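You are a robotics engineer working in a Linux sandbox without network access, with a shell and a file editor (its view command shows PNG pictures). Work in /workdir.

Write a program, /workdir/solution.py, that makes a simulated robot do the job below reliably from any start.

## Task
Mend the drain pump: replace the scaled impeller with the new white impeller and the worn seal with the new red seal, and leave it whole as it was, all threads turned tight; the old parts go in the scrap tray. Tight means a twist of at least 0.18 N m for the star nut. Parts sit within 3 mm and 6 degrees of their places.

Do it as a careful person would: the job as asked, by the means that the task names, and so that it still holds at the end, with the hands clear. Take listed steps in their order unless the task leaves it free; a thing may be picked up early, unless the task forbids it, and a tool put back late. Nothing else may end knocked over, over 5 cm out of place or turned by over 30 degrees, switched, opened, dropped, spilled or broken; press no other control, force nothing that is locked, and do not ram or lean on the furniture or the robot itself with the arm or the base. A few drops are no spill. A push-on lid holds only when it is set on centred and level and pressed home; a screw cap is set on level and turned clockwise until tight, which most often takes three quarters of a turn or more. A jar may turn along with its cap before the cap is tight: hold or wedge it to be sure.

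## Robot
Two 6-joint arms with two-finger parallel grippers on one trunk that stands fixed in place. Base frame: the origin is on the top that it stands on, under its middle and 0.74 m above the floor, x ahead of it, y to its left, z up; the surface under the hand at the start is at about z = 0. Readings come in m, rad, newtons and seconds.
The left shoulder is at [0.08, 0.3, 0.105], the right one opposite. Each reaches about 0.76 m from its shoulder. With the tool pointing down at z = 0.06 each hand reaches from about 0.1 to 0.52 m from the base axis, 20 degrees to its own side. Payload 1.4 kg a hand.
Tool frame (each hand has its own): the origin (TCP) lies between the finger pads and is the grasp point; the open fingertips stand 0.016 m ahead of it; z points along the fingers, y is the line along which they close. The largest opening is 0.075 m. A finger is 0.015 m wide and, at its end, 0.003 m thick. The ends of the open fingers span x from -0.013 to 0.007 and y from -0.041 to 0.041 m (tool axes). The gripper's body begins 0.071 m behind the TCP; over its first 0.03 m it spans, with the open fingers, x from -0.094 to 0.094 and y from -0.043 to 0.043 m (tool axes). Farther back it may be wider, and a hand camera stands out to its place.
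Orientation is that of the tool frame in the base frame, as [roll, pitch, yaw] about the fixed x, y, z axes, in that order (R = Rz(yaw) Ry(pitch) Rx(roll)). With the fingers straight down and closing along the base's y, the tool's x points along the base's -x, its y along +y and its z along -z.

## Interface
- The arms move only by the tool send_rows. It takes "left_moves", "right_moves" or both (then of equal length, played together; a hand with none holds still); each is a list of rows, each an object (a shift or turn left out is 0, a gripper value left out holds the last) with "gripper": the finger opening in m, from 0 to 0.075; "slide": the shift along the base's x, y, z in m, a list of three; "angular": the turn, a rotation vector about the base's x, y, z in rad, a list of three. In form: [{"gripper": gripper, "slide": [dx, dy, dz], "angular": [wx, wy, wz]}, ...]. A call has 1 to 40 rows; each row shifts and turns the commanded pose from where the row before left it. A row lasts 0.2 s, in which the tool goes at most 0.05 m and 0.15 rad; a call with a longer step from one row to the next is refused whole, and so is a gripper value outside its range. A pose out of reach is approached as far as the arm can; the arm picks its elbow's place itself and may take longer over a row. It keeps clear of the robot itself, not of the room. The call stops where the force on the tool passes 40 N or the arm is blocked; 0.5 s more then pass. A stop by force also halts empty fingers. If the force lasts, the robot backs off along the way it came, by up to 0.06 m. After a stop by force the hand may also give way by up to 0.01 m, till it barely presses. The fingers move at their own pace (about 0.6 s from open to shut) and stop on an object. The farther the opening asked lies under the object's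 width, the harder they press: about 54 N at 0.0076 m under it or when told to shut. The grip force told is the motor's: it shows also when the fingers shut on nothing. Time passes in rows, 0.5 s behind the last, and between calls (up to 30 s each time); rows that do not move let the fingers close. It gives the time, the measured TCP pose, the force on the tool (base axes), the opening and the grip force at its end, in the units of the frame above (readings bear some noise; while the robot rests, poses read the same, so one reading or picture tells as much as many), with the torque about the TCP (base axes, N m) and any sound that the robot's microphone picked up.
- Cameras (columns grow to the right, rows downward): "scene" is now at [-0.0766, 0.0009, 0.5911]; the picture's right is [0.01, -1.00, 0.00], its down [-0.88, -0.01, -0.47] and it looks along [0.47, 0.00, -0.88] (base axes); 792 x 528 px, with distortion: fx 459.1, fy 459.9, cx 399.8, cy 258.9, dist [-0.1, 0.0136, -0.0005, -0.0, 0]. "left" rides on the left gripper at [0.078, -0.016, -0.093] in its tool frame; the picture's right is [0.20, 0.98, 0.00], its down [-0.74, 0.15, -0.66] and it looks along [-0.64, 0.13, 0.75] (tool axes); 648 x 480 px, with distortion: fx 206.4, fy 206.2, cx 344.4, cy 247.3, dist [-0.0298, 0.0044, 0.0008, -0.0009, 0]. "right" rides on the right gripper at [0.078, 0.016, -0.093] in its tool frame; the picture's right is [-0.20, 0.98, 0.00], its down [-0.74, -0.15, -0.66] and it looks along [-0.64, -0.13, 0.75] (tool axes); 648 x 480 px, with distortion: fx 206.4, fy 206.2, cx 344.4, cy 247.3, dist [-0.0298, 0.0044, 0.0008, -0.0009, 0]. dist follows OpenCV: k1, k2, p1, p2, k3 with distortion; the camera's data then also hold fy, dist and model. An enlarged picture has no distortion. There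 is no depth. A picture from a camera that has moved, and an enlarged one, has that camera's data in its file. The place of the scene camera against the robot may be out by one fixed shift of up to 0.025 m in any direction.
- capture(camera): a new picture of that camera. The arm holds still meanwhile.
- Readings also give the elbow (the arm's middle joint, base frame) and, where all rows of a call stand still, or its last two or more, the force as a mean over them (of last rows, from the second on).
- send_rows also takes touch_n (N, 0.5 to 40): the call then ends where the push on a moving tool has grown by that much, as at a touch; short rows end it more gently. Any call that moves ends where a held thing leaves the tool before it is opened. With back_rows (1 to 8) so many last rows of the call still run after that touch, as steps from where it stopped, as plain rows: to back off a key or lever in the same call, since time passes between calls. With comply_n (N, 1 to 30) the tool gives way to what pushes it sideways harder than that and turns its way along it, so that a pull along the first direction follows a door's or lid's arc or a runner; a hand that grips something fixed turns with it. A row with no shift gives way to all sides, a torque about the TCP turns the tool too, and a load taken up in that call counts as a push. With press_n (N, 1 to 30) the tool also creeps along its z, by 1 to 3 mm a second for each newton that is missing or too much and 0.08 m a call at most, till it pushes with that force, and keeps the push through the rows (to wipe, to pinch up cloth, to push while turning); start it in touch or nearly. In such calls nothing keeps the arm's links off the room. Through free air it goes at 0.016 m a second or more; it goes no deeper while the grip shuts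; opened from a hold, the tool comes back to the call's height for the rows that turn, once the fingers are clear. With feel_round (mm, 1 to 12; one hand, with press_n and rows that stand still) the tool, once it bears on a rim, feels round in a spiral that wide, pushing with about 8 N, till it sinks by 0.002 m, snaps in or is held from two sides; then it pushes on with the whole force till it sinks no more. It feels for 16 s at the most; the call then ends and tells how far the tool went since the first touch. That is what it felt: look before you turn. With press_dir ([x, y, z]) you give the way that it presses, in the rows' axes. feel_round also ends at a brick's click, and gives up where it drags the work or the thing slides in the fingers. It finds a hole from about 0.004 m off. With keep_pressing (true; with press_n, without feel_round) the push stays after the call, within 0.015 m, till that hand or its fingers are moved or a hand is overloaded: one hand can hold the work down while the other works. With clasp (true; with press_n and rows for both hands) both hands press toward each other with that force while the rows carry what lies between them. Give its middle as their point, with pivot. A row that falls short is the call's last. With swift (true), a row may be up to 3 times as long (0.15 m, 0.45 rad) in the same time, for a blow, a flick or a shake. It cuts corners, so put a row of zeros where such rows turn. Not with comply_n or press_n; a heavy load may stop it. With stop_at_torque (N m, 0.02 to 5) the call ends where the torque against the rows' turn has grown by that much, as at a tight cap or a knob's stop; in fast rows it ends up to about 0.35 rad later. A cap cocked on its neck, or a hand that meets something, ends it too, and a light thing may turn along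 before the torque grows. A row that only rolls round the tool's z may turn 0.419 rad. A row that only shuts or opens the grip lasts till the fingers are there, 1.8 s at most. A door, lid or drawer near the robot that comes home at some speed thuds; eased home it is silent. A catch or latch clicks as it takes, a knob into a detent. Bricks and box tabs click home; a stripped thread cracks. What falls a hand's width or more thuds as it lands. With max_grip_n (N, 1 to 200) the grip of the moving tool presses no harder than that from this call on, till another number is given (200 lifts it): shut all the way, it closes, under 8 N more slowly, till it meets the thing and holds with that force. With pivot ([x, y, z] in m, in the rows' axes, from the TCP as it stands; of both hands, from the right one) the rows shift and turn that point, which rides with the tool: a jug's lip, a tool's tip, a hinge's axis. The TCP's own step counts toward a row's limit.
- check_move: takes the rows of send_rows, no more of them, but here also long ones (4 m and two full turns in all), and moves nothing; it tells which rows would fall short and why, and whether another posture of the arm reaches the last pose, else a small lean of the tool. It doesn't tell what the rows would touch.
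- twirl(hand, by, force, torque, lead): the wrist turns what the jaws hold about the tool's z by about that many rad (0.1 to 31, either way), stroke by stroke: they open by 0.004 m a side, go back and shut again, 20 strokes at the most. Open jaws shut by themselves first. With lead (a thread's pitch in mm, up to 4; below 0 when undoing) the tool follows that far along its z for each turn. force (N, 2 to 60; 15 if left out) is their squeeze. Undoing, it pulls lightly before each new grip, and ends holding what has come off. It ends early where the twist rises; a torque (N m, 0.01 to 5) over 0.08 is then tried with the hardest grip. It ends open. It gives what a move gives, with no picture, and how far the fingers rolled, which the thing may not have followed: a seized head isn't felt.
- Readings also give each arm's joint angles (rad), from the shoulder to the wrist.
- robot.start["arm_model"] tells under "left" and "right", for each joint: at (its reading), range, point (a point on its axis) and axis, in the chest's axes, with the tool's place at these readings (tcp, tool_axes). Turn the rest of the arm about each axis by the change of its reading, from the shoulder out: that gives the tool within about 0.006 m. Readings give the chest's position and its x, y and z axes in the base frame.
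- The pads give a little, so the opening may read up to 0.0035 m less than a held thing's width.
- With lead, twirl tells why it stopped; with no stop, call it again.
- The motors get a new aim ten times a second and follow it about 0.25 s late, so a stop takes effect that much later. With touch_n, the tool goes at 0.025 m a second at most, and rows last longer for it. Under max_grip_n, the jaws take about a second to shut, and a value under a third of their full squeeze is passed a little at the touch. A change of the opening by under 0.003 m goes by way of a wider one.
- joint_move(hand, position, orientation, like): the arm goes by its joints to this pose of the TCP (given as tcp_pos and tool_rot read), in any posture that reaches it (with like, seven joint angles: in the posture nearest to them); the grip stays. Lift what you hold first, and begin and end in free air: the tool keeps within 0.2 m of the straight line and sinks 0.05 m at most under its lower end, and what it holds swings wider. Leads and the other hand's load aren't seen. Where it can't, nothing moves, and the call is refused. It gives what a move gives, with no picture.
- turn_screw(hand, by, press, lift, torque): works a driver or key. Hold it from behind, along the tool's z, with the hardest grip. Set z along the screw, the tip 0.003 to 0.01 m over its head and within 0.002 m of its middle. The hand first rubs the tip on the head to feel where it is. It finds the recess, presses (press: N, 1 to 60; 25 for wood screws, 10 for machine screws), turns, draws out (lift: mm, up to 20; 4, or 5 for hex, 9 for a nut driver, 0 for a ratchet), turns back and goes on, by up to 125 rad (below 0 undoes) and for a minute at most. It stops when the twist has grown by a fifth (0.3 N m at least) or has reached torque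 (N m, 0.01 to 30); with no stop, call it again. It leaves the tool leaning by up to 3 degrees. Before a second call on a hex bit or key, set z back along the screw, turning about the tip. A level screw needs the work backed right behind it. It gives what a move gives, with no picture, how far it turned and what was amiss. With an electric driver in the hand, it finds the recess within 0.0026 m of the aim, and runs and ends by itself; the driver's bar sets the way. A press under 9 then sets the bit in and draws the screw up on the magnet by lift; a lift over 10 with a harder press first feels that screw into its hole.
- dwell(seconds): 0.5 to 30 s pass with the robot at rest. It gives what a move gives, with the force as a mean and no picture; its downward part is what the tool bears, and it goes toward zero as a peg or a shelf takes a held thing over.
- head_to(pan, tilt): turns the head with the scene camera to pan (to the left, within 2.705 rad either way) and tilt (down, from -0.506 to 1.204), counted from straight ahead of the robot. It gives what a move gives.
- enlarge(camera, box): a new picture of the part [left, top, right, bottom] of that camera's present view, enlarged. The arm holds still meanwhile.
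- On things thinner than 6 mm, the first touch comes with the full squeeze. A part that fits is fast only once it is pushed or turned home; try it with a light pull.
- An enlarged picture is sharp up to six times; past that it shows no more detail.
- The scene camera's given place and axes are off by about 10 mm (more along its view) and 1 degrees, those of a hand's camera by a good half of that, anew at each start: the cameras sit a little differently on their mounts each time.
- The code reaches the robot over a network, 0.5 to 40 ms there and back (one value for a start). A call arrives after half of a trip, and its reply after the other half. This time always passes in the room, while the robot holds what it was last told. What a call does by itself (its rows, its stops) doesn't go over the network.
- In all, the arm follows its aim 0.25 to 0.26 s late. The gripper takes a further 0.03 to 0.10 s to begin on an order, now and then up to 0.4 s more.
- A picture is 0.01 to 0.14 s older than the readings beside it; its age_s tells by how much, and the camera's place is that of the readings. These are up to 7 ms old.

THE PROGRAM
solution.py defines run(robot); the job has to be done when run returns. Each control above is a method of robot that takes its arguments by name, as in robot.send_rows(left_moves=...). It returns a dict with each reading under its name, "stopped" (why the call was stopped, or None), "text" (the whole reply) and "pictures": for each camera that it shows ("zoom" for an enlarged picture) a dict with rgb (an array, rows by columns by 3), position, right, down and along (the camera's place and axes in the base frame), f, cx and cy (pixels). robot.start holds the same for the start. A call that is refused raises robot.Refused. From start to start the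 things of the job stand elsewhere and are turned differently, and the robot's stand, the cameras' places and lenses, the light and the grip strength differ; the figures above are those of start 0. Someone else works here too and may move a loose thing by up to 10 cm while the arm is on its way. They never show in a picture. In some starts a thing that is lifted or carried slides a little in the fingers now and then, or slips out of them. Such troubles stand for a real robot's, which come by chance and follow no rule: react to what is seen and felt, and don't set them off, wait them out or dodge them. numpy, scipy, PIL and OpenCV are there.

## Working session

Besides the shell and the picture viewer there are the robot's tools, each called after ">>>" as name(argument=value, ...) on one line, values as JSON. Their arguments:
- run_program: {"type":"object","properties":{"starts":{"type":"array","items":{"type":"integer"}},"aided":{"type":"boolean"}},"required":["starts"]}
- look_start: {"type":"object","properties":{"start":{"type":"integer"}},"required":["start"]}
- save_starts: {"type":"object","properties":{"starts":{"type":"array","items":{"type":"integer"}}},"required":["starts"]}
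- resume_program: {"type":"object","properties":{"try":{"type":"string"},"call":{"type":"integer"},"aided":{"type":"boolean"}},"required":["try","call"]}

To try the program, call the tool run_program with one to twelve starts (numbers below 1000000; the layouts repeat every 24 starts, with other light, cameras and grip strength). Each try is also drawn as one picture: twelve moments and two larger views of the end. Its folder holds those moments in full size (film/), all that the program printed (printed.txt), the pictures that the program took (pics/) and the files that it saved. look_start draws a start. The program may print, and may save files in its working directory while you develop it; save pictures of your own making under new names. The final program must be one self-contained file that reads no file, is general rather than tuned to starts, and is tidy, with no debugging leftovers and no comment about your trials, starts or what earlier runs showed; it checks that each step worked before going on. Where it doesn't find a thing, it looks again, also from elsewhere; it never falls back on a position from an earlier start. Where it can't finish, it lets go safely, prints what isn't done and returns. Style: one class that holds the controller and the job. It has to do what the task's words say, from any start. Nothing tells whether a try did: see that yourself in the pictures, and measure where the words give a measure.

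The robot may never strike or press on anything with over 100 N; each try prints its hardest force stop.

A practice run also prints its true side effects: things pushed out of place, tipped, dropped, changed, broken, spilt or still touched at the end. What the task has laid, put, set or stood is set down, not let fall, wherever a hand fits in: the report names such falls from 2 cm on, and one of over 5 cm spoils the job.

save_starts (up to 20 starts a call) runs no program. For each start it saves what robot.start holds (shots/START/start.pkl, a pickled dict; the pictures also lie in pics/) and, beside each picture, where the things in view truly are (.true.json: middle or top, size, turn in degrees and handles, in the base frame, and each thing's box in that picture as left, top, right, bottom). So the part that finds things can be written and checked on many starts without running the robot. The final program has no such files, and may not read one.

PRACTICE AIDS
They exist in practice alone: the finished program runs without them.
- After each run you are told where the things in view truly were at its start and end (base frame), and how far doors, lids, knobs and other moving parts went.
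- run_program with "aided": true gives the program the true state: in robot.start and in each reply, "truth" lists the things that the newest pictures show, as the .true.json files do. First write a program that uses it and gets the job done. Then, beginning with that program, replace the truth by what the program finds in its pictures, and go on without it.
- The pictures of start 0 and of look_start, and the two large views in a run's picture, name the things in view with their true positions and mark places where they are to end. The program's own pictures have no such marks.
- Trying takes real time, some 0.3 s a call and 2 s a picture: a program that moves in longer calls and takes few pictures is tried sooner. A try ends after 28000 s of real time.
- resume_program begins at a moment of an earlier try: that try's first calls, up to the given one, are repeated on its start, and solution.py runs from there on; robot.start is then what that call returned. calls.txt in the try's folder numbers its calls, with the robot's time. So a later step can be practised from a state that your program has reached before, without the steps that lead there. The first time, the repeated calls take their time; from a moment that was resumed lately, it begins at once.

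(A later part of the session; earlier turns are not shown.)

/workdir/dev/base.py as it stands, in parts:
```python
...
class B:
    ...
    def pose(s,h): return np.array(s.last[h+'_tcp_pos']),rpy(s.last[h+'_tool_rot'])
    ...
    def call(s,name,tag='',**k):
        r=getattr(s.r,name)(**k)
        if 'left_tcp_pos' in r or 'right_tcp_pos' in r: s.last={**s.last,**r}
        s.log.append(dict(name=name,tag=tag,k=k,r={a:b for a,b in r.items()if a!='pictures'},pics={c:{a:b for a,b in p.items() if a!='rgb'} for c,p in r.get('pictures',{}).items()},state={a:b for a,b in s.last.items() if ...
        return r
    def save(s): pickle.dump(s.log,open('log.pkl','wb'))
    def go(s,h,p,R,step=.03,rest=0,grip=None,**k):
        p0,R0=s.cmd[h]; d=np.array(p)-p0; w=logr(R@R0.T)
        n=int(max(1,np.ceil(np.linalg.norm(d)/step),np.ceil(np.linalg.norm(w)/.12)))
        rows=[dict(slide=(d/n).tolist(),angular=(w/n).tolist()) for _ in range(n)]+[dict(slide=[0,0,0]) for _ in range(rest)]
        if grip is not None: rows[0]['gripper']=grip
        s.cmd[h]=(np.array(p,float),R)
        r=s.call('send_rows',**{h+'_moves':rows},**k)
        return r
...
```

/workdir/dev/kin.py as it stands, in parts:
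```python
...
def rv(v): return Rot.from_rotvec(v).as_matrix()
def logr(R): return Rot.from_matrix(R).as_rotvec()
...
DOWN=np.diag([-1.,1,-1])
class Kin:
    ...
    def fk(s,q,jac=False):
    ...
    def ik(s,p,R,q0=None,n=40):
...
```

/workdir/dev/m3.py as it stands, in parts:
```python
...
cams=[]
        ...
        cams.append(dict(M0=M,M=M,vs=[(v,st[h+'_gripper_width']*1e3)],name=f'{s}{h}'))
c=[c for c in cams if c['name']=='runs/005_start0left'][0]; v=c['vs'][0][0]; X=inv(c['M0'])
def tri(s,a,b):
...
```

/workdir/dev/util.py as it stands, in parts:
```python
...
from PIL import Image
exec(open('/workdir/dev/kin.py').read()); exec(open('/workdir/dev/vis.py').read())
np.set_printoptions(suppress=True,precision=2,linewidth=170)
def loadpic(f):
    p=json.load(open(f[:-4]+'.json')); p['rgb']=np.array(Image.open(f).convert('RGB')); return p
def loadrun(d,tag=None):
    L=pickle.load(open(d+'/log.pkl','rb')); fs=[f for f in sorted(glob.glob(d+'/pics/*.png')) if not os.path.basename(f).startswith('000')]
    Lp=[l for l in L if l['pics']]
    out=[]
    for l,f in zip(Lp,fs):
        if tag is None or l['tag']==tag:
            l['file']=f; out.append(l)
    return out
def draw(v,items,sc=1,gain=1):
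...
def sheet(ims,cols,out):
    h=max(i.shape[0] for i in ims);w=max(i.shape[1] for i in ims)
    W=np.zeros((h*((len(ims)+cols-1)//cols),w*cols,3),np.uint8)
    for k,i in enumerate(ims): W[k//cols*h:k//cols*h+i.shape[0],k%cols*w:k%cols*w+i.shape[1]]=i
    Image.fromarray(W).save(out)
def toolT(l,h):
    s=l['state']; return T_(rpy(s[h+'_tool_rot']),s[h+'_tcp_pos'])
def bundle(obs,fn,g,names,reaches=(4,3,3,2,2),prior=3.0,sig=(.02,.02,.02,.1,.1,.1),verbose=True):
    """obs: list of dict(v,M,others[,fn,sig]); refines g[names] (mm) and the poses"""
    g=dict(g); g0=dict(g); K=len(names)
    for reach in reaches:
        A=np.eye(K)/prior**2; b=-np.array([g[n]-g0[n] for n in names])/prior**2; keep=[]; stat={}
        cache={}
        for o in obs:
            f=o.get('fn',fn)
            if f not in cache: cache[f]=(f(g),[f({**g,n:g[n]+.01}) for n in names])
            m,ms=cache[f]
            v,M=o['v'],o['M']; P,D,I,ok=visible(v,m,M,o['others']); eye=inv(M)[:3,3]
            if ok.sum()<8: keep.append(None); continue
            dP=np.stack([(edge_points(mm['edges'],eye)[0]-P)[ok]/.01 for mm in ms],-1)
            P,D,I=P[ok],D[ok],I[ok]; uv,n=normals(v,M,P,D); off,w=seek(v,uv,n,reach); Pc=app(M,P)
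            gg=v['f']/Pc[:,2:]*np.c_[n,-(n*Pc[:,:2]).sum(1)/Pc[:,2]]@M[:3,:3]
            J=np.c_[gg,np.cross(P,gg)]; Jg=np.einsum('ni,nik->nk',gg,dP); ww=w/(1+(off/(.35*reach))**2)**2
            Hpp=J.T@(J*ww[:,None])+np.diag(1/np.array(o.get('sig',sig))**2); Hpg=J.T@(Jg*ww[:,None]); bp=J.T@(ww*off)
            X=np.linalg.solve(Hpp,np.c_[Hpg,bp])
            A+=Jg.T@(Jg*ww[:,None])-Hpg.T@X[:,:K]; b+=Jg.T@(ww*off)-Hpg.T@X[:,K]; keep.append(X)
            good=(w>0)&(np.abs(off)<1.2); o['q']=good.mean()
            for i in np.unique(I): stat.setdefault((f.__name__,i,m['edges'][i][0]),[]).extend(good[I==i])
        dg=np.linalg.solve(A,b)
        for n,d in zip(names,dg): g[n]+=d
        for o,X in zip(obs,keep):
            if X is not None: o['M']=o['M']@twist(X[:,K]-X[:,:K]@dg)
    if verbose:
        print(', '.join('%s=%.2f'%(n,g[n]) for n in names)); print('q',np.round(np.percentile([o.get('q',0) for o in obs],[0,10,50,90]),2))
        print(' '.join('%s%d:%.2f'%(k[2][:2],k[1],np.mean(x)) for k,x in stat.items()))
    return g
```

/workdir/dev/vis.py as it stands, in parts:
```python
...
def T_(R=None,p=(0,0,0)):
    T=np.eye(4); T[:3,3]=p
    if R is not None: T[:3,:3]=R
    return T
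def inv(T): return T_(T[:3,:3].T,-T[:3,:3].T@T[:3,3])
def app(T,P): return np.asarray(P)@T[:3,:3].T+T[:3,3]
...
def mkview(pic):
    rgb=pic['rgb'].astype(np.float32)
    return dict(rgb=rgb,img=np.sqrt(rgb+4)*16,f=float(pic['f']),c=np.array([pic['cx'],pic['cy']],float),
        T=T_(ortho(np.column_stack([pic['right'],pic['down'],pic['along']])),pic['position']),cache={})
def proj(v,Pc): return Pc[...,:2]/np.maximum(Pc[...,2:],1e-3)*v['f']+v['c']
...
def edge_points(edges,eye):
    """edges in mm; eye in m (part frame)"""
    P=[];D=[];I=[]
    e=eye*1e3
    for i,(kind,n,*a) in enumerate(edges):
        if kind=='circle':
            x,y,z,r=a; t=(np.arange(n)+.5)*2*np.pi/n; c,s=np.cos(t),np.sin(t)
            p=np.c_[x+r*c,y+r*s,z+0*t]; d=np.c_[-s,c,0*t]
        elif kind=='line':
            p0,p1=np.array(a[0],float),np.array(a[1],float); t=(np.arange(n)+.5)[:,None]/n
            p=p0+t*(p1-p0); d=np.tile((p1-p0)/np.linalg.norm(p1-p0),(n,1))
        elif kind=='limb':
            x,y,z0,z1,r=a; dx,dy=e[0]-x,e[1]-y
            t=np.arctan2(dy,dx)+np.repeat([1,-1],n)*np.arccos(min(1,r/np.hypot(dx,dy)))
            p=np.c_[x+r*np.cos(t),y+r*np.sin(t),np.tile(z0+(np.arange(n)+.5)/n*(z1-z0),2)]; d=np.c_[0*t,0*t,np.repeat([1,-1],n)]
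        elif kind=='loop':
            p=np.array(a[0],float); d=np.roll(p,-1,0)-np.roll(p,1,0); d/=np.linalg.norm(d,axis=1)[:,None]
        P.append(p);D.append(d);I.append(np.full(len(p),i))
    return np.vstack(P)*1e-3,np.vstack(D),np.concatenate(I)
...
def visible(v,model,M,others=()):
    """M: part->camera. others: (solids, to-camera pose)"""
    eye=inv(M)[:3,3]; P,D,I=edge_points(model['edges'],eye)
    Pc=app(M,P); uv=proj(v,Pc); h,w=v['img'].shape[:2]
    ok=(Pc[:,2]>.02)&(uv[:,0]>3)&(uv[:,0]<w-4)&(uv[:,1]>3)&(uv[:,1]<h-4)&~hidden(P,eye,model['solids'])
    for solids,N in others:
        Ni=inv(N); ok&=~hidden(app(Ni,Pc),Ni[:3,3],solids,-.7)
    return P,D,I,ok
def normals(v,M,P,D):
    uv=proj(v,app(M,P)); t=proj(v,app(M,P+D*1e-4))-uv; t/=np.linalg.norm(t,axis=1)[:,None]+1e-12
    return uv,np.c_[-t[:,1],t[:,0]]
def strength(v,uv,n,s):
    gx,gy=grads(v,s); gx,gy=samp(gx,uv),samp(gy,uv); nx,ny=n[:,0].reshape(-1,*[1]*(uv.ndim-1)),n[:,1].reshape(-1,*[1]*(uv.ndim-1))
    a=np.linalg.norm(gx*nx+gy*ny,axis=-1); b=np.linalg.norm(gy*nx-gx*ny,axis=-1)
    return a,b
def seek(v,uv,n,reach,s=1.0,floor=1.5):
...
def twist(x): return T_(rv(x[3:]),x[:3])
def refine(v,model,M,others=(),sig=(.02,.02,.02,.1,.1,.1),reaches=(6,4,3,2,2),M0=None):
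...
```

```bash
cd /workdir; cat > dev/m4.py <<'EOF'
exec(open('/workdir/dev/m3.py').read().split("c=[c for c in cams")[0])
from scipy.optimize import least_squares
V0=np.array([[6,2,15],[5,8,-12],[5,0,15],[-6.4,1.5,19],[-23.7,1,.8],[-49,1,-41],[8,25.5,-56],[6,26,-62],[7,21,-49],[4.6,24,-70]],float)
SEG=[(-1,0,1,14),(1,0,1,14),(-1,0,2,2),(1,0,2,2),(1,2,3,5),(1,3,4,10),(1,4,5,14),(-1,3,4,6),(-1,4,5,14),(-1,1,6,14),(-1,6,7,4),(1,1,8,14),(1,8,9,10)]
def fm(V,w):
    E=[]
    for s,i,j,n in SEG:
        a,b=[V[k]*[1,s,1]+[0,s*w/2,0] for k in(i,j)]
        if s<0 and i==3: a=a+(b-a)*.4
        E.append(('line',n,a,b))
    return dict(edges=E,solids=[])
for c in cams:
    c['vs']=[x for x in c['vs'] if x[1]>45]
    v,w=c['vs'][-1]; best=None
    for dz in (-.006,0,.006):
      for dx in (-.006,0,.006):
       for dy in (-.008,-.004,0,.004,.008):
        M=c['M0']@T_(None,(dx,dy,dz))
        P,D,I,ok=visible(v,fm(V0,w),M); uv,n=normals(v,M,P,D); a,b=strength(v,uv[:,None],n,5.); S=(a/(a+1)).mean()
        if best is None or S>best[0]: best=(S,M)
    M=best[1]
    c['M'],c['q'],_=refine(v,fm(V0,w),M,sig=(.005,)*3+(.002,)*3,reaches=(12,10,8,6,4,3),M0=c['M0'])
print(np.round([c['q'] for c in cams],2))
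V=V0.copy()
for reach in (6,5,4,4,3,3,2,2,2):
    K=V.size; A=np.eye(K)/3.**2; b=-(V-V0).ravel()/3.**2; keep=[]
    for c in cams:
        M=c['M']; Js=[];Gs=[];rs=[];ws=[]
        for v,w in c['vs']:
            P,D,I,ok=visible(v,fm(V,w),M); eye=inv(M)[:3,3]
            dP=np.stack([(edge_points(fm(V+.01*np.eye(K)[k].reshape(-1,3),w)['edges'],eye)[0]-P)[ok]/.01 for k in range(K)],-1)
            P,D=P[ok],D[ok]; uv,n=normals(v,M,P,D); off,wt=seek(v,uv,n,reach); Pc=app(M,P)
            gg=v['f']/Pc[:,2:]*np.c_[n,-(n*Pc[:,:2]).sum(1)/Pc[:,2]]@M[:3,:3]
            Js.append(np.c_[gg,np.cross(P,gg)]);Gs.append(np.einsum('ni,nik->nk',gg,dP));rs.append(off);ws.append(wt/(1+(off/(.35*reach))**2)**2)
        J,Jg,off,ww=np.vstack(Js),np.vstack(Gs),np.concatenate(rs),np.concatenate(ws)
        c['q']=np.mean((ww>0)&(np.abs(off)<1))
        # prior on camera place/turn in the tool frame
        def e(M):
            X,X0=inv(M),inv(c['M0']); return np.r_[(X[:3,3]-X0[:3,3])/.004,logr(X[:3,:3]@X0[:3,:3].T)/.008]
        e0=e(M); Je=np.stack([(e(M@twist(1e-6*np.eye(6)[k]))-e0)/1e-6 for k in range(6)],1)
        Hpp=J.T@(J*ww[:,None])+Je.T@Je; Hpg=J.T@(Jg*ww[:,None]); bp=J.T@(ww*off)-Je.T@e0
        X=np.linalg.solve(Hpp,np.c_[Hpg,bp]); keep.append(X)
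        A+=Jg.T@(Jg*ww[:,None])-Hpg.T@X[:,:K]; b+=Jg.T@(ww*off)-Hpg.T@X[:,K]
    dg=np.linalg.solve(A,b); V=V+dg.reshape(-1,3)
    for c,X in zip(cams,keep): c['M']=c['M']@twist(X[:,K]-X[:,:K]@dg)
print(np.round(V,1).tolist()); print(np.round([c['q'] for c in cams],2))
E=np.array([np.r_[(inv(c['M'])[:3,3]-inv(c['M0'])[:3,3])*1e3,np.degrees(logr(c['M'][:3,:3].T@c['M0'][:3,:3]))] for c in cams])
print(E[:6],[c['name'] for c in cams[:6]]);print(E.mean(0),E.std(0),np.abs(E).max(0))
N=np.array([inv(c['M0'])[:3,3]*1e3 for c in cams]);print(N.mean(0),N.std(0))
N=np.array([inv(c['M'])[:3,3]*1e3 for c in cams]);print(N.mean(0),N.std(0))
pickle.dump((V,[(c['name'],c['M'],c['M0']) for c in cams]),open('/tmp/fing.pkl','wb'))
o=np.argsort([c['q'] for c in cams])
sheet([draw(c['vs'][-1][0],[(fm(V,c['vs'][-1][1]),c['M'])],1,1.5)[:400] for c in [cams[o[0]],cams[o[1]],cams[o[25]],cams[0]]],2,'v/a.png')
EOF
time python3 dev/m4.py
```

```text
[0.71 0.72 0.78 0.78 0.72 0.77 0.45 0.79 0.48 0.68 0.72 0.83 0.72 0.7  0.77 0.86 0.79 0.81 0.63 0.78 0.8  0.79 0.76 0.84 0.49 0.74 0.81 0.74 0.71 0.79 0.81 0.71 0.76
 0.7  0.8  0.75 0.76 0.69 0.7  0.78 0.81 0.54 0.81 0.78 0.85 0.64 0.8  0.82]
[[7.2, 2.5, 15.5], [7.4, 7.4, -12.0], [6.6, -0.1, 15.0], [-3.8, 0.1, 15.3], [-16.8, 0.1, 0.8], [-52.1, 2.6, -38.0], [7.6, 26.1, -57.2], [7.6, 26.9, -61.9], [7.3, 22.8, -48.7], [6.3, 24.0, -70.1]]
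[0.93 0.91 0.93 0.97 0.86 0.94 0.47 0.98 0.99 0.89 0.93 0.99 0.94 0.89 0.94 0.97 0.99 0.92 0.89 0.97 0.94 0.98 0.95 0.98 0.49 0.93 0.99 0.87 0.94 0.99 0.99 0.81 0.97
 0.93 0.99 0.88 0.89 0.92 0.88 0.98 0.97 0.52 0.93 0.99 0.97 0.97 1.   0.91]
[[  0.69  -5.99   1.32   0.21  -0.24   0.04]
 [  1.3   -1.12 -10.96   0.34  -0.34   0.08]
 [  0.8    4.52  -1.68   0.37  -0.34  -0.19]
 [ -3.71  -1.51  -0.14   0.09   0.14  -0.82]
 [ -7.25   0.04   4.18  -0.22   0.39   0.26]
 [  3.05   1.21  -3.46   0.33  -0.04   0.08]] ['runs/005_start0left', 'runs/005_start0right', 'runs/005_start1right', 'runs/005_start16left', 'runs/005_start16right', 'runs/005_start2left']
[-0.54 -0.12  0.04  0.04 -0.01 -0.03] [4.89 3.7  4.91 0.27 0.28 0.26] [10.56  7.35 10.96  0.75  0.63  0.82]
[ 77.7  -16.14 -93.42] [0.93 0.63 0.58]
[ 77.16 -16.26 -93.38] [4.62 3.66 4.86]
real	0m7.401s
user	0m6.536s
sys	0m1.148s
```

View /workdir/v/a.png

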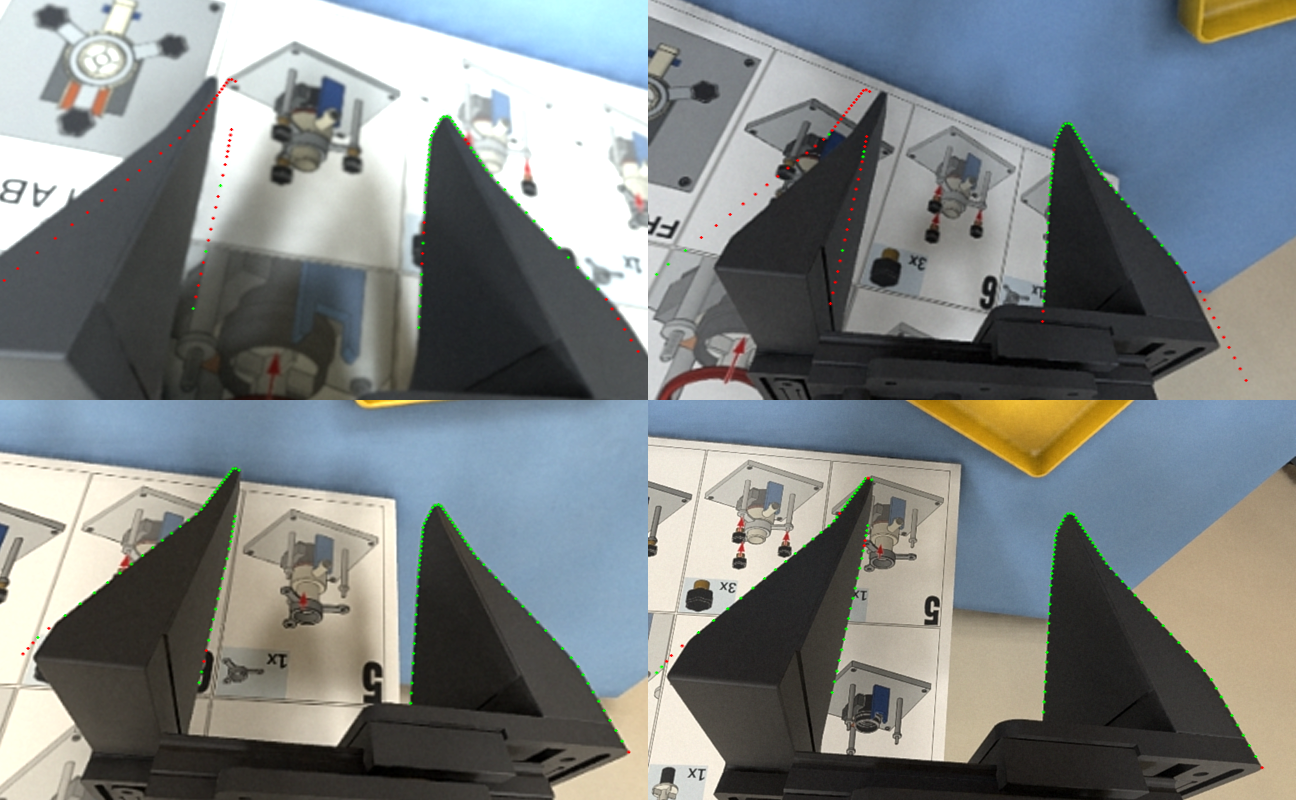

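```bash
cd /workdir; python3 - <<'EOF'
s=open('dev/vis.py').read()
s=s.replace("""            x,y,z,r=a; t=(np.arange(n)+.5)*2*np.pi/n; c,s=np.cos(t),np.sin(t)
""","""            x,y,z,r=a; t=(np.arange(n)+.5)*2*np.pi/n; c,s=np.cos(t),np.sin(t)
            p=np.c_[x+r*c,y+r*s,z+0*t]; d=np.c_[-s,c,0*t]
        elif kind in('near','far'):
            x,y,z,r=a; dx,dy=e[0]-x,e[1]-y; h=np.arccos(min(1,r/np.hypot(dx,dy))); u=(np.arange(n)+.5)/n*2-1
            t=np.arctan2(dy,dx)+(u*h if kind=='near' else np.pi+u*(np.pi-h)); c,s=np.cos(t),np.sin(t)
""")
s+='''
def search(v,model,M,others,moves,span,step,s=2.,keep=3):
    """moves: list of part-frame twists tried; each is slid over the picture"""
    P,D,I,ok=visible(v,model,M,others); P,D=P[ok],D[ok]
    if len(P)<8: return []
    j=np.linspace(0,len(P)-1,min(len(P),200)).astype(int);P,D=P[j],D[j]
    k=np.arange(-span,span+.1,step); G=np.stack(np.meshgrid(k,k),-1).reshape(-1,2); out=[]
    for x in moves:
        M1=M@twist(np.array(x,float)); uv,n=normals(v,M1,P,D)
        e,b=strength(v,uv[:,None]+G[None],n,s); e=np.maximum(e-1.5*b,0); S=(e/(e+2)).mean(0); j=S.argmax()
        c=app(M1,P).mean(0); u2=np.r_[(proj(v,c)+G[j]-v['c'])/v['f'],1]; u2*=np.linalg.norm(c)/np.linalg.norm(u2)
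        out.append((S[j],T_(None,u2-c)@M1))
    return [m for _,m in sorted(out,key=lambda o:-o[0])[:keep]]
FV=np.array([[7.2,2.5,15.5],[7.4,7.4,-12.0],[6.6,-0.1,15.0],[-3.8,0.1,15.3],[-16.8,0.1,0.8],[-52.1,2.6,-38.0],[7.55,22.0,-47.3],[-9,0.1,9.5],[7.3,22.8,-48.7],[6.3,24.0,-70.1]])
FSEG=[(-1,0,1,14),(1,0,1,14),(-1,0,2,2),(1,0,2,2),(1,2,3,5),(1,3,4,10),(1,4,5,14),(-1,7,4,6),(-1,4,5,14),(-1,1,6,14),(1,1,8,14),(1,8,9,10)]
def finger_model(w,h):
    m=1 if h=='left' else -1
    return dict(edges=[('line',n,*[(FV[k]+[0,w/2,0])*[1,s*m,1] for k in(i,j)]) for s,i,j,n in FSEG],solids=[])
from scipy.spatial import ConvexHull
def finger_solids(w):
    S=[]
    for s in (1,-1):
        for V in ([(7.2,0,15.5),(7.2,2.5,15.5),(-4,0,15.5),(-4,2.5,15.5),(7.4,0,-12),(7.4,7.4,-12),(-29,0,-12),(-29,7.4,-12)],
                  [(7.4,0,-12),(7.4,7.4,-12),(-29,0,-12),(-29,7.4,-12),(7.5,0,-70),(7.5,30,-70),(-80,0,-70),(-80,30,-70)]):
            S.append(('hull',ConvexHull((np.array(V)+[0,w/2,0])*[1,s,1]).equations))
    return S
def hand_eye(v,M0,w,h):
    m=finger_model(w,h); P,D,I,ok=visible(v,m,M0); _,n=normals(v,M0,P,D)
    k=np.arange(-.015,.0151,.0015); G=np.stack(np.meshgrid(k,k,k),-1).reshape(-1,3)
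    a,b=strength(v,proj(v,app(M0,P[:,None]+G[None])),n,3.); a=np.maximum(a-1.5*b,0); S=(a/(a+1.5)).mean(0)
    best=None
    for j in np.argsort(-S)[:4]:
        M,q,_=refine(v,m,M0@T_(None,G[j]),sig=(.01,)*3+(.005,)*3,reaches=(6,4,3,2,2))
        if best is None or q>best[1]: best=(M,q)
    return best
'''
open('dev/vis.py','w').write(s)
EOF
cat > dev/m5.py <<'EOF'
exec(open('/workdir/dev/util.py').read())
G0=dict(x0=-89.5,x1=79.9,y1=84.6,zp=12,sx0=-81,sx1=71,sy=76,sr=5,sz=13.3,rp=4.8,nro=17.2,nri=13.85,nz=122,nro2=18,nz2=121,cro=24.5,cz=106.5,R=58,
  nutr=12,nuta=1.2,nutz=117.5,nb=12,nba=1.2,nbz=104,br=7,aw=7,az=92)
def pump(g):
    E=[]
    c=[(g['x0'],-g['y1']),(g['x1'],-g['y1']),(g['x1'],g['y1']),(g['x0'],g['y1'])]
    for i in range(4): E.append(('line',30,(*c[i],g['zp']),(*c[(i+1)%4],g['zp'])))
    for x in (g['sx0'],g['sx1']):
        for y in (-g['sy'],g['sy']): E.append(('circle',16,x,y,g['sz'],g['sr']))
    t=np.arange(48)*2*np.pi/48
    S=[]
    for a in np.radians([0,120,240]):
        x,y=g['R']*np.cos(a),g['R']*np.sin(a)
        E.append(('limb',14,x,y,14,80,g['rp']))
        r=g['nutr']+g['nuta']*np.cos(6*(t-np.pi/6))
        E.append(('loop',0,np.c_[x+r*np.cos(t),y+r*np.sin(t),g['nutz']+0*t]))
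        r=g['nb']+g['nba']*np.cos(6*(t-np.pi/6))
        E.append(('loop',0,np.c_[x+r*np.cos(t),y+r*np.sin(t),g['nbz']+0*t]))
        E.append(('limb',5,x,y,93,102,g['br']))
        for s in(1,-1): E.append(('line',10,rv([0,0,a])@[26,s*g['aw'],g['az']],rv([0,0,a])@[48,s*g['aw'],g['az']]))
        S+=[('tube',x,y,0,88,0,g['rp']),('tube',x,y,84,92,0,9),('tube',x,y,92,104,0,6.5),('tube',x,y,104.5,g['nutz']-.5,0,11.5),('box',(0,-6,88),(58,6,91.5),a)]
    E+=[('circle',48,0,0,g['nz'],g['nro']),('circle',48,0,0,g['nz'],g['nri']),('circle',48,0,0,g['cz'],g['cro']),('far',24,0,0,g['nz2'],g['nro2'])]
    S+=[('tube',0,0,88,g['nz2'],0,g['nro2']),('tube',0,0,88,g['cz'],0,g['cro']),('tube',0,0,10,88,0,29),('box',(-65,-9,62),(0,9,82),0),('box',(-52,-16,10),(-44,16,80),0),('box',(-15,-32,10),(50,32,45),0)]
    return dict(edges=E,solids=S)
obs=[]
for d,y0 in (('runs/005_start0',0),('runs/005_start16',.05),('runs/005_start2',.15),('runs/005_start1',-.15)):
    HE={}
    for l in loadrun(d,'finger'):
        h=l['k']['camera']; w=l['state'][h+'_gripper_width']*1e3
        if w>70:
            v=mkview(loadpic(l['file'])); M,q=hand_eye(v,inv(v['T'])@toolT(l,h),w,h); HE[h]=M; print(d,h,q,inv(M)[:3,3]*1e3)
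    for l in loadrun(d,'pump'):
        v=mkview(loadpic(l['file'])); h=l['k']['camera']; Tp=T_(None,(.185,y0,0))
        M=HE[h]@inv(toolT(l,h))@Tp; oth=[(finger_solids(75),HE[h])]; m=pump(G0)
        c=[refine(v,m,M1,oth,reaches=(8,6,4,3)) for M1 in search(v,m,M,oth,[(0,0,z,0,0,a) for z in(-.006,0,.006) for a in(-.045,0,.045)],30,3,2.5)]
        M2,q,_=max(c,key=lambda c:c[1])
        obs.append(dict(v=v,M=M2,others=oth,l=l,h=h,y0=y0,HE=HE[h],d=d,q=q))
print(np.round([o['q'] for o in obs],2))
g=bundle(obs,pump,G0,[k for k in G0 if k not in('nz','sx0','sy','sx1')],reaches=(5,4,4,3,3,3,2,2,2))
pickle.dump([{k:x for k,x in o.items() if k!='v'} for o in obs],open('/tmp/obs.pkl','wb'))
EOF
time python3 dev/m5.py
cat > dev/k1.py <<'EOF'
exec(open('/workdir/dev/util.py').read())
obs=pickle.load(open('/tmp/obs.pkl','rb'))
from itertools import groupby
for (d,h),os_ in groupby(obs,lambda o:(o['d'],o['h'])):
    os_=list(os_); st=pickle.load(open('shots/%s/start.pkl'%d.split('start')[1],'rb')); k=Kin(st,h); print(d,h)
    E=[];Js=[];DQ=[]
    for o in os_:
        Tt=T_(None,(.185,o['y0'],0))@inv(o['M'])@o['HE']; Tr=toolT(o['l'],h)
        q=np.array(o['l']['state'][h+'_joint angles'])[[0,1,3,4,5,6]]
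        q1,_=k.ik(Tr[:3,3],Tr[:3,:3],q); q2,_=k.ik(Tt[:3,3],Tt[:3,:3],q)
        if d.endswith('t0') or d.endswith('t1'): print('  ',(Tt[:3,3]-Tr[:3,3])*1e3,np.degrees(logr(Tt[:3,:3]@Tr[:3,:3].T)),'q',q,'dq',np.degrees(q2-q1),'%.2f'%o['q'])
        DQ.append(np.degrees(q2-q1))
    print('  mean',np.mean(DQ,0),'std',np.std(DQ,0))
EOF
python3 dev/k1.py
```

```text
runs/005_start0 left 0.957983193277311 [ 79.08 -23.06 -92.97]
runs/005_start0 right 0.9327731092436975 [  78.22   17.43 -104.27]
runs/005_start16 left 1.0 [ 75.04 -17.11 -94.27]
runs/005_start16 right 0.9565217391304348 [ 70.13  15.99 -88.78]
runs/005_start2 left 0.9243697478991597 [ 80.5  -16.59 -97.68]
runs/005_start1 right 0.9831932773109243 [ 77.93  11.63 -94.79]
[0.79 0.7  0.48 0.73 0.71 0.7  0.68 0.66 0.66 0.71 0.73 0.81 0.72 0.7  0.79 0.79 0.7  0.68 0.55 0.67 0.73 0.58 0.69 0.72 0.7  0.71 0.8  0.7  0.7  0.81 0.74 0.71 0.66
 0.69 0.71 0.7  0.67 0.68 0.66 0.69 0.68 0.78 0.69 0.71 0.76 0.78 0.7  0.66 0.67 0.66 0.71 0.52 0.65 0.71 0.73 0.71 0.77 0.72 0.67 0.78 0.24 0.17 0.13 0.16 0.27 0.3
 0.28 0.15 0.13 0.15 0.1  0.35 0.13 0.4  0.28 0.74 0.73 0.69 0.67 0.67 0.69 0.68 0.7  0.73 0.77 0.7  0.7  0.69 0.73 0.75]
x0=-89.55, x1=79.87, y1=84.65, zp=11.91, sr=5.05, sz=13.24, rp=4.83, nro=17.13, nri=13.87, nro2=18.08, nz2=120.12, cro=24.63, cz=106.32, R=58.24, nutr=12.23, nuta=1.35, nutz=116.98, nb=12.75, nba=0.84, nbz=105.23, br=7.12, aw=6.97, az=91.47
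q [0.11 0.29 0.71 0.76]
li0:0.83 li1:0.85 li2:0.80 li3:0.90 ci4:0.81 ci5:0.84 ci7:0.81 li8:0.64 lo9:0.46 lo10:0.66 li11:0.23 li12:0.61 li13:0.57 li14:0.67 lo15:0.41 lo16:0.59 li18:0.66 li19:0.69 li20:0.62 lo21:0.39 lo22:0.56 li24:0.61 li25:0.72 ci26:0.39 ci27:0.87 ci28:0.68 fa29:0.80 ci6:0.85 li17:0.26 li23:0.29
runs/005_start0 left
   [ 0.04 -0.89 -0.66] [ 0.93 -2.49  1.32] q [ 1.17  0.13  1.49  1.37  1.57 -0.  ] dq [ 1.42  0.11  0.06 -0.19  3.02  2.33] 0.78
   [ 0.47 -2.52 -1.27] [ 0.64 -2.5   1.03] q [ 1.18  0.36  1.27  1.48  1.57 -0.  ] dq [ 1.15  0.23 -0.04 -0.49  2.64  2.09] 0.72
   [-0.46 -1.54 -1.47] [ 1.08 -2.16  1.13] q [ 1.18  0.41  1.18  1.41  1.57 -0.  ] dq [ 1.17  0.48 -0.3   0.06  2.71  1.93] 0.71
   [-0.33 -2.09 -2.23] [ 1.27 -2.36  1.01] q [1.1  0.39 1.22 1.4  1.56 0.62] dq [ 1.36  0.4  -0.3   0.04  2.99  1.97] 0.73
   [ 0.63 -1.45 -2.99] [ 1.66 -2.43  0.98] q [1.05 0.28 1.38 1.35 1.55 1.27] dq [ 1.44  0.45 -0.4   0.24  3.24  2.  ] 0.71
   [ 2.51  0.13 -2.29] [ 1.47 -2.29  1.18] q [1.04 0.08 1.61 1.35 1.56 1.76] dq [ 1.17  0.19 -0.15  0.12  2.94  2.08] 0.74
   [ 0.45 -1.82 -1.2 ] [ 1.24 -2.3   1.  ] q [0.97 0.27 1.38 1.4  1.56 0.62] dq [ 1.33  0.08 -0.08 -0.21  2.83  2.05] 0.71
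   [-1.8  -1.23 -1.23] [ 0.68 -2.53  1.13] q [ 1.38  0.27  1.37  1.4   1.58 -0.61] dq [ 1.52  0.49 -0.03 -0.16  2.84  2.4 ] 0.67
   [-1.89 -0.65 -0.37] [ 1.04 -2.12  1.  ] q [ 1.3   0.27  1.39  1.34  1.59 -1.27] dq [ 1.44  0.64 -0.34  0.25  2.63  2.08] 0.65
   [0.6  0.44 0.6 ] [ 0.89 -2.22  1.19] q [ 1.32  0.08  1.61  1.35  1.58 -1.76] dq [ 1.25  0.46 -0.22  0.17  2.59  2.21] 0.72
   [-2.23 -1.29 -0.93] [ 0.79 -1.79  1.16] q [ 1.18  0.04  1.5   1.22  1.57 -0.01] dq [ 1.67  0.11  0.11 -0.11  2.88  1.89] 0.72
   [-0.03 -0.27 -0.64] [ 0.74 -2.12  1.41] q [ 1.18 -0.2   1.86  1.19  1.57  0.  ] dq [ 1.69 -0.03  0.21 -0.21  3.06  2.3 ] 0.77
   [-0.59 -2.04  0.17] [ 0.1  -2.39  1.09] q [1.33 0.23 1.37 1.38 1.89 0.1 ] dq [ 1.25  0.35 -0.02 -0.08  2.7   2.06] 0.72
   [-0.15 -0.6  -1.84] [ 1.46 -2.05  1.15] q [ 1.03  0.23  1.35  1.39  1.25 -0.09] dq [ 1.25 -0.06  0.08 -0.37  2.88  2.01] 0.73
   [-0.42 -1.16 -0.65] [ 0.85 -2.25  1.16] q [1.18 0.06 1.56 1.38 1.57 0.  ] dq [ 1.49  0.15  0.02 -0.16  2.78  2.25] 0.78
  mean [ 1.37  0.27 -0.09 -0.07  2.85  2.11] std [0.17 0.21 0.18 0.21 0.17 0.15]
runs/005_start0 right
   [-1.61  5.12 -0.5 ] [ 0.71 -1.26  2.  ] q [1.18 0.12 1.5  1.37 1.58 0.  ] dq [ 1.23 -0.19  0.32 -1.27  0.77 -0.9 ] 0.76
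   [-1.62  6.13 -1.31] [ 0.75 -1.16  2.29] q [1.18 0.35 1.28 1.46 1.57 0.  ] dq [ 1.19  0.03  0.13 -1.29  0.74 -1.14] 0.73
   [-1.51  5.73 -0.74] [ 0.54 -1.31  2.17] q [1.18 0.42 1.17 1.41 1.57 0.  ] dq [ 1.08  0.08  0.04 -1.13  0.84 -1.23] 0.69
   [-1.99  6.61 -1.3 ] [ 0.48 -0.95  2.01] q [ 1.25  0.38  1.23  1.39  1.58 -0.62] dq [ 0.99  0.29 -0.01 -1.04  0.6  -1.12] 0.69
   [-3.09  7.09 -0.43] [ 0.33 -0.81  2.1 ] q [ 1.29  0.28  1.38  1.35  1.58 -1.28] dq [ 1.04  0.46 -0.32 -0.7   0.53 -1.15] 0.69
   [-3.98  7.14  0.2 ] [ 0.5  -0.69  2.01] q [ 1.31  0.08  1.61  1.35  1.58 -1.75] dq [ 1.19  0.34 -0.23 -0.78  0.45 -0.87] 0.72
   [-2.61  7.28 -1.54] [ 0.57 -0.87  2.15] q [ 1.38  0.26  1.38  1.39  1.58 -0.62] dq [ 1.11  0.53 -0.25 -1.01  0.63 -1.12] 0.68
   [-1.81  4.38 -1.07] [ 0.41 -1.51  2.42] q [0.98 0.27 1.38 1.4  1.57 0.62] dq [ 1.28 -0.32  0.5  -1.36  0.91 -1.24] 0.71
   [-2.74  3.24 -0.79] [ 0.01 -1.7   2.34] q [1.05 0.27 1.39 1.34 1.55 1.27] dq [ 1.26 -0.06  0.09 -0.86  1.29 -1.29] 0.74
   [-4.18  4.02 -0.32] [ 0.25 -1.62  2.42] q [1.03 0.08 1.62 1.34 1.56 1.75] dq [ 1.57 -0.22  0.23 -1.03  1.18 -0.98] 0.74
   [-1.6   4.88  0.29] [ 0.37 -1.77  1.89] q [1.18 0.04 1.5  1.21 1.58 0.  ] dq [ 1.32 -0.13  0.3  -1.2   1.17 -1.11] 0.73
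   [-1.6   5.3   0.05] [ 0.59 -1.64  2.03] q [ 1.17 -0.2   1.86  1.18  1.57 -0.01] dq [ 1.69 -0.17  0.29 -1.29  1.13 -0.72] 0.78
   [-1.7   5.38 -0.93] [ 1.24 -1.94  2.24] q [ 1.03  0.23  1.36  1.39  1.25 -0.09] dq [ 1.31 -0.58  0.72 -1.84  0.85 -1.15] 0.72
   [-2.66  5.9  -0.35] [ 0.08 -0.96  1.93] q [1.32 0.23 1.36 1.38 1.89 0.08] dq [ 1.2   0.36 -0.17 -0.79  0.77 -0.93] 0.71
   [-1.63  5.34 -0.34] [ 0.72 -1.5   2.09] q [ 1.18  0.07  1.54  1.38  1.58 -0.  ] dq [ 1.45 -0.22  0.31 -1.31  1.01 -0.82] 0.79
  mean [ 1.26  0.01  0.13 -1.13  0.86 -1.05] std [0.19 0.31 0.28 0.28 0.25 0.16]
runs/005_start16 left
  mean [ 0.51  0.12  0.19 -0.2   0.96 -0.33] std [0.15 0.16 0.22 0.21 0.18 0.12]
runs/005_start16 right
  mean [ 1.08  0.4   0.3  -0.79  0.4  -1.38] std [0.16 0.26 0.22 0.2  0.15 0.19]
runs/005_start2 left
  mean [ 2.1   0.21 -0.97 -0.81 -0.36  1.98] std [3.48 1.41 1.85 1.14 1.65 3.92]
runs/005_start1 right
   [-5.68  0.02 -0.03] [ 1.33  1.04 -1.23] q [ 0.87 -0.35  1.92  1.43  1.57  0.  ] dq [-0.32 -1.11  0.7   0.04 -1.51  1.14] 0.75
   [-4.67 -0.23  0.23] [ 1.25  1.   -1.63] q [ 0.88 -0.15  1.85  1.42  1.57  0.  ] dq [-0.56 -0.98  0.74 -0.08 -1.54  1.11] 0.73
   [-4.14 -0.9   0.17] [ 1.15  1.16 -1.35] q [ 0.88 -0.1   1.77  1.33  1.57  0.  ] dq [-0.61 -0.86  0.73 -0.03 -1.5   0.97] 0.72
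   [-4.89 -1.57 -0.96] [ 1.02  1.46 -1.43] q [ 0.99 -0.13  1.8   1.32  1.59 -0.58] dq [-0.55 -0.78  0.71  0.02 -1.63  1.13] 0.68
   [-5.59 -2.6  -1.74] [ 0.88  1.77 -1.39] q [ 1.07 -0.23  1.89  1.32  1.6  -1.2 ] dq [-0.49 -0.77  0.64  0.24 -1.82  1.18] 0.68
   [-5.83 -3.14 -1.69] [ 0.77  1.73 -1.56] q [ 1.12 -0.41  2.02  1.43  1.6  -1.65] dq [-0.36 -0.84  0.51  0.42 -1.76  1.39] 0.70
   [-5.51 -2.43 -1.25] [ 0.57  1.33 -1.43] q [ 1.21 -0.22  1.88  1.4   1.59 -0.57] dq [-0.14 -0.85  0.79  0.01 -1.32  1.42] 0.68
   [-2.87  0.91  1.46] [ 1.47  0.42 -1.07] q [ 0.55 -0.22  1.87  1.39  1.56  0.57] dq [-0.65 -0.88  0.48 -0.01 -1.43  0.57] 0.73
   [-2.3  -0.9   1.54] [ 1.12  0.71 -1.41] q [ 0.68 -0.22  1.89  1.33  1.54  1.2 ] dq [-0.74 -0.88  0.58  0.13 -1.21  0.85] 0.73
   [-2.94 -0.52  1.74] [ 1.05  0.52 -1.18] q [ 0.63 -0.41  2.02  1.43  1.54  1.64] dq [-0.53 -0.95  0.4   0.34 -1.08  0.77] 0.77
   [-5.57 -1.25  0.23] [ 1.28  1.16 -0.9 ] q [ 0.88 -0.43  1.87  1.32  1.58  0.01] dq [-0.42 -1.12  0.59  0.29 -1.4   1.09] 0.71
   [-5.78 -0.14 -0.12] [ 1.35  1.05 -0.7 ] q [ 0.87 -0.69  2.12  1.41  1.57 -0.01] dq [-0.33 -1.16  0.41  0.4  -1.49  0.86] 0.71
   [-4.17  0.01  1.86] [ 1.35  0.81 -1.15] q [ 0.63 -0.25  1.84  1.42  1.24 -0.19] dq [-0.68 -1.08  0.66  0.04 -1.49  0.73] 0.72
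   [-5.77 -1.3  -1.88] [ 1.2   1.27 -1.26] q [ 1.11 -0.25  1.83  1.42  1.9   0.18] dq [-0.18 -0.95  0.79  0.06 -1.51  1.37] 0.74
   [-5.8  -0.12 -0.07] [ 1.29  0.88 -1.17] q [ 0.88 -0.42  1.94  1.47  1.57  0.  ] dq [-0.16 -1.19  0.67  0.09 -1.32  1.23] 0.75
  mean [-0.45 -0.96  0.63  0.13 -1.47  1.05] std [0.19 0.14 0.13 0.16 0.19 0.25]
real	0m30.865s
user	0m29.017s
sys	0m2.038s
```

```bash
cd /workdir; cat > dev/x.py <<'EOF'
ST=[(58*np.cos(a),58*np.sin(a)) for a in np.radians([0,120,240])]
def base_model():
    E=[];c=[(-89.6,-84.65),(79.8,-84.65),(79.8,84.65),(-89.6,84.65)]
    for i in range(4): E.append(('line',30,(*c[i],11.9),(*c[(i+1)%4],11.9)))
    for x in (-81,71):
        for y in (-76,76): E.append(('circle',16,x,y,13.2,5.05))
    S=[('tube',0,0,10,60,0,27),('box',(-52,-16,10),(-44,16,80),0),('box',(-15,-32,10),(50,32,45),0)]
    for x,y in ST:
        E.append(('limb',14,x,y,14,80,4.85)); S+=[('tube',x,y,0,88,0,4.85),('tube',x,y,84,88,0,9)]
    return dict(edges=E,solids=S)
def star(x,y,z,r,a,n=48,ph=np.pi/6):
    t=np.arange(n)*2*np.pi/n; r=r+a*np.cos(6*(t-ph)); return ('loop',0,np.c_[x+r*np.cos(t),y+r*np.sin(t),z+0*t])
def pump_model(on):
    m=base_model(); E,S=m['edges'],m['solids']
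    if 'housing' in on:
        E+=[('circle',48,0,0,122,13.87),('far',24,0,0,120.1,18.08)]; S+=[('tube',0,0,88,120.1,0,18),('tube',0,0,61,88,0,28.5),('box',(-65,-9,62),(0,9,82),0)]
    if 'ring' in on:
        E+=[('circle',48,0,0,106.3,24.6)]; S+=[('tube',0,0,88,106.3,0,24.6)]
        for a in np.radians([0,120,240]):
            for s in(1,-1): E.append(('line',10,rv([0,0,a])@[26,s*7,91.5],rv([0,0,a])@[48,s*7,91.5]))
            S.append(('box',(0,-7,88),(66,7,91.5),a))
    for i,(x,y) in enumerate(ST):
        if 'nut%d'%i in on: S+=[('tube',x,y,92,104,0,7),('tube',x,y,104,118,0,13)]
    return dict(edges=E,solids=S)
class X(B):
    def setup(s,y0):
        s.Tp=T_(None,(.185,y0,0)); s.dq={h:np.zeros(6) for h in('left','right')}; s.HE={}; s.on={'housing','ring','nut0','nut1','nut2'}; s.out=open('out.txt','w'); s.seen=set()
    def say(s,*a): print(*a,file=s.out,flush=True)
    def base(s,h): return np.array([.06,.3 if h=='left' else -.3])
    def conv(s,h,T,sg):
        k=s.kin[h]; q,_=k.ik(T[:3,3],T[:3,:3],s.q(h)); p,R=k.fk(q+sg*s.dq[h]); return T_(R,p)
    def read(s,h): p,R=s.pose(h); return T_(R,p)
    def tool(s,h): return s.conv(h,s.read(h),1)
    def aim(s,h): return s.conv(h,T_(s.cmd[h][1],s.cmd[h][0]),1)
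    def at(s,h,p,roll=0,tilt=0,yaw=None):
        p=np.array(p,float); az=np.arctan2(*(p[:2]-s.base(h))[::-1])
        if yaw is not None: roll=yaw-az
        return T_(rv([0,0,az])@rv([0,-tilt,0])@rv([0,0,roll])@DOWN,p)
    def mv(s,h,T,sync=True,**k):
        C=s.conv(h,T,-1); r=s.go(h,C[:3,3],C[:3,:3],**k)
        p,R=s.pose(h)
        if r['stopped'] or 'out of reach' in r['text']: s.say('!!',r['stopped'],r['text'].split('\n')[-1]); s.cmd[h]=(p,R)
        elif sync and np.linalg.norm(p-s.cmd[h][0])>.004: s.say('resync',(p-s.cmd[h][0])*1e3); s.cmd[h]=(p,R)
        return r
    def w(s,h): return s.last[h+'_gripper_width']*1e3
    def grip(s,h,w,**k): return s.call('send_rows',**{h+'_moves':[dict(gripper=w)]},**k)
    def shot(s,h,box,tag): return mkview(s.call('enlarge',tag=tag,camera=h,box=box)['pictures']['zoom'])
    def calib(s,h):
        v=s.shot(h,[170,170,540,444],'finger'); s.HE[h],q=hand_eye(v,inv(v['T'])@s.read(h),s.w(h),h); s.say('handeye',q)
    def look(s,h,box=[140,0,540,296],tag='pump',held=()):
        v=s.shot(h,box,tag); m=pump_model(s.on); HE=s.HE[h]
        M=HE@inv(s.tool(h))@s.Tp; oth=[(finger_solids(s.w(h)),HE)]+[(sol,HE@G) for sol,G in held]
        if h in s.seen: c=[M]+search(v,m,M,oth,[(0,0,0,0,0,0)],12,2,2.)
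        else: c=search(v,m,M,oth,[(0,0,z,0,0,a) for z in(-.008,0,.008) for a in np.arange(-.12,.13,.04)],57,3,2.5,5)
        M,q,_=max([refine(v,m,M1,oth,reaches=(8,6,4,3,2,2)) for M1 in c],key=lambda c:c[1])
        Tt=s.Tp@inv(M)@HE; k=s.kin[h]; Tr=s.read(h); old=s.tool(h)
        dq=k.ik(Tt[:3,3],Tt[:3,:3],s.q(h))[0]-k.ik(Tr[:3,3],Tr[:3,:3],s.q(h))[0]
        if q>.5: s.dq[h]=dq if h not in s.seen else .6*s.dq[h]+.4*dq; s.seen.add(h)
        s.log[-1].update(M=M,HE=HE,on=set(s.on),Tp=s.Tp,q=q)
        s.say(tag,'q%.2f'%q,'tcp',(Tt[:3,3]-s.Tp[:3,3])*1e3,'tilt',np.degrees(Tt[:2,2]),'pred',(old[:3,3]-Tt[:3,3])*1e3,'aim',(s.aim(h)[:3,3]-Tt[:3,3])*1e3,'w%.1f'%s.w(h),'F',s.last[h+'_ft_force'])
        return Tt
    def fine(s,h,T,n=4,tol=.0004,**k):
        for i in range(n):
            Tt=s.look(h,**k); e=T[:3,3]-Tt[:3,3]; w=logr(T[:3,:3]@Tt[:3,:3].T)
            if np.linalg.norm(e)<tol and np.linalg.norm(w)<.008: break
            A=s.aim(h); s.mv(h,T_(rv(w)@A[:3,:3],A[:3,3]+e),sync=False)
    def tell(s,h,r,t=''):
        s.say(t,'t%.1f'%s.last['clock'],r['stopped'],'|',[l for l in r['text'].split('\n') if l.split(':')[0] not in s.r.start and 'joints allow' not in l],'tcp',(s.tool(h)[:3,3]-s.Tp[:3,3])*1e3,'F',s.last[h+'_ft_force'],'M',s.last[h+'_moment'],'w%.1f'%s.w(h),s.last[h+'_gripper_force'])
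    def begin(s,h):
        p0,R0=s.pose(h); sg=1 if h=='left' else -1
        s.go(h,[p0[0]-.03,p0[1],.165],rv([0,-.15,0])@DOWN); s.go(h,[.27,.3*sg,.165],rv([0,-.15,0])@DOWN); s.calib(h)
        c=s.Tp[:2,3]; u=c-s.base(h); u/=np.linalg.norm(u)
        s.mv(h,s.at(h,[*(c-.04*u),.17],tilt=.15)); s.look(h); s.look(h)
np.set_printoptions(suppress=True,precision=1,linewidth=200)
EOF
cat > dev/e3.py <<'EOF'
def run(robot):
    b=X(robot)
    try:
        T={t['name']:t for t in robot.start['truth']}
        b.setup(T['pump housing']['centre'][1]); h='left'; b.begin(h)
        n=app(b.Tp,[ST[1][0]/1e3,ST[1][1]/1e3,0])
        G=b.at(h,n+[0,0,.145]); b.mv(h,G,grip=.045); b.fine(h,G)
        for ax in range(3):
            for sg,m in((1,5),(-1,7)):
                for i in range(m):
                    A=b.aim(h); A[ax,3]+=sg*.0005; b.mv(h,A,sync=False); b.look(h,tag='ax%d %d'%(ax,sg))
        G=b.at(h,n+[0,0,.114]); b.mv(h,G,step=.01); b.fine(h,G)
        b.shot(h,[270,160,420,271],'nut')
        b.tell(h,b.grip(h,0,max_grip_n=15),'grip'); b.look(h)
        b.shot(h,[270,160,420,271],'nut')
        for i in range(3):
            r=b.call('twirl',hand=h,by=-20,lead=-1.0,force=15); b.tell(h,r,'twirl'); b.look(h); b.shot(h,[270,160,420,271],'nut')
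            if b.w(h)<28: break
    finally: b.save()
EOF
cat dev/kin.py dev/vis.py dev/base.py dev/x.py dev/e3.py > solution.py
```

```text
(no output)
```

>>> run_program(starts=[0], aided=true)

```text
start 0: the program ran to its end; ended at 265 s after 109 calls; force stops 0; side effects: none; picture: runs/006_start0/film.png
truly, at the start (base frame, m): white impeller middle [0.254, -0.384, 0.027], turned 33.0 degrees; red seal middle [0.315, -0.257, 0.021], turned -66.0 degrees; pump housing middle [0.167, 0.0, 0.091], turned -90.0 degrees; clamp ring middle [0.2, 0.0, 0.097], turned -90.0 degrees; star nut middle [0.243, 0.0, 0.105], turned -90.0 degrees; star nut middle [0.156, 0.05, 0.105], turned -90.0 degrees; star nut middle [0.156, -0.05, 0.105], turned -90.0 degrees; worn seal middle [0.185, 0.0, 0.058], turned -90.0 degrees; scrap top [0.262, 0.326, 0.004], turned -112.0 degrees; scrap tray middle [0.262, 0.326, 0.015], turned -112.0 degrees; spares block middle [0.302, -0.228, 0.011], turned -66.0 degrees; bench meter middle [0.49, -0.46, 0.045], turned -90.0 degrees; second bench meter range knob middle [0.363, -0.521, 0.05], turned to 0.0 degrees (shut 0.0, open 180.0); pump leaflet middle [0.486, 0.123, 0.133], turned -83.0 degrees
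truly, at the end (base frame, m): white impeller middle [0.254, -0.384, 0.027], turned 33.0 degrees; red seal middle [0.315, -0.257, 0.021], turned -66.0 degrees; pump housing middle [0.167, 0.0, 0.091], turned -90.0 degrees; clamp ring middle [0.2, 0.0, 0.097], turned -90.0 degrees; star nut middle [0.243, 0.0, 0.105], turned -90.0 degrees; star nut middle [0.156, 0.05, 0.111], turned -165.0 degrees; star nut middle [0.156, -0.05, 0.105], turned -90.0 degrees; worn seal middle [0.185, 0.0, 0.058], turned -90.0 degrees; scrap top [0.262, 0.326, 0.004], turned -112.0 degrees; spares block middle [0.302, -0.228, 0.011], turned -66.0 degrees; bench meter middle [0.49, -0.46, 0.045], turned -90.0 degrees; second bench meter range knob middle [0.363, -0.521, 0.05], turned to 0.0 degrees (shut 0.0, open 180.0); scrap tray middle [0.262, 0.326, 0.015], turned -112.0 degrees; pump leaflet middle [0.486, 0.123, 0.133], turned -83.0 degrees
truly, parts that move: second bench meter range knob turns from 0 (shut) to 180 (open) degrees: 0 at the start, 0 to 0 on the way, 0 at the end
```

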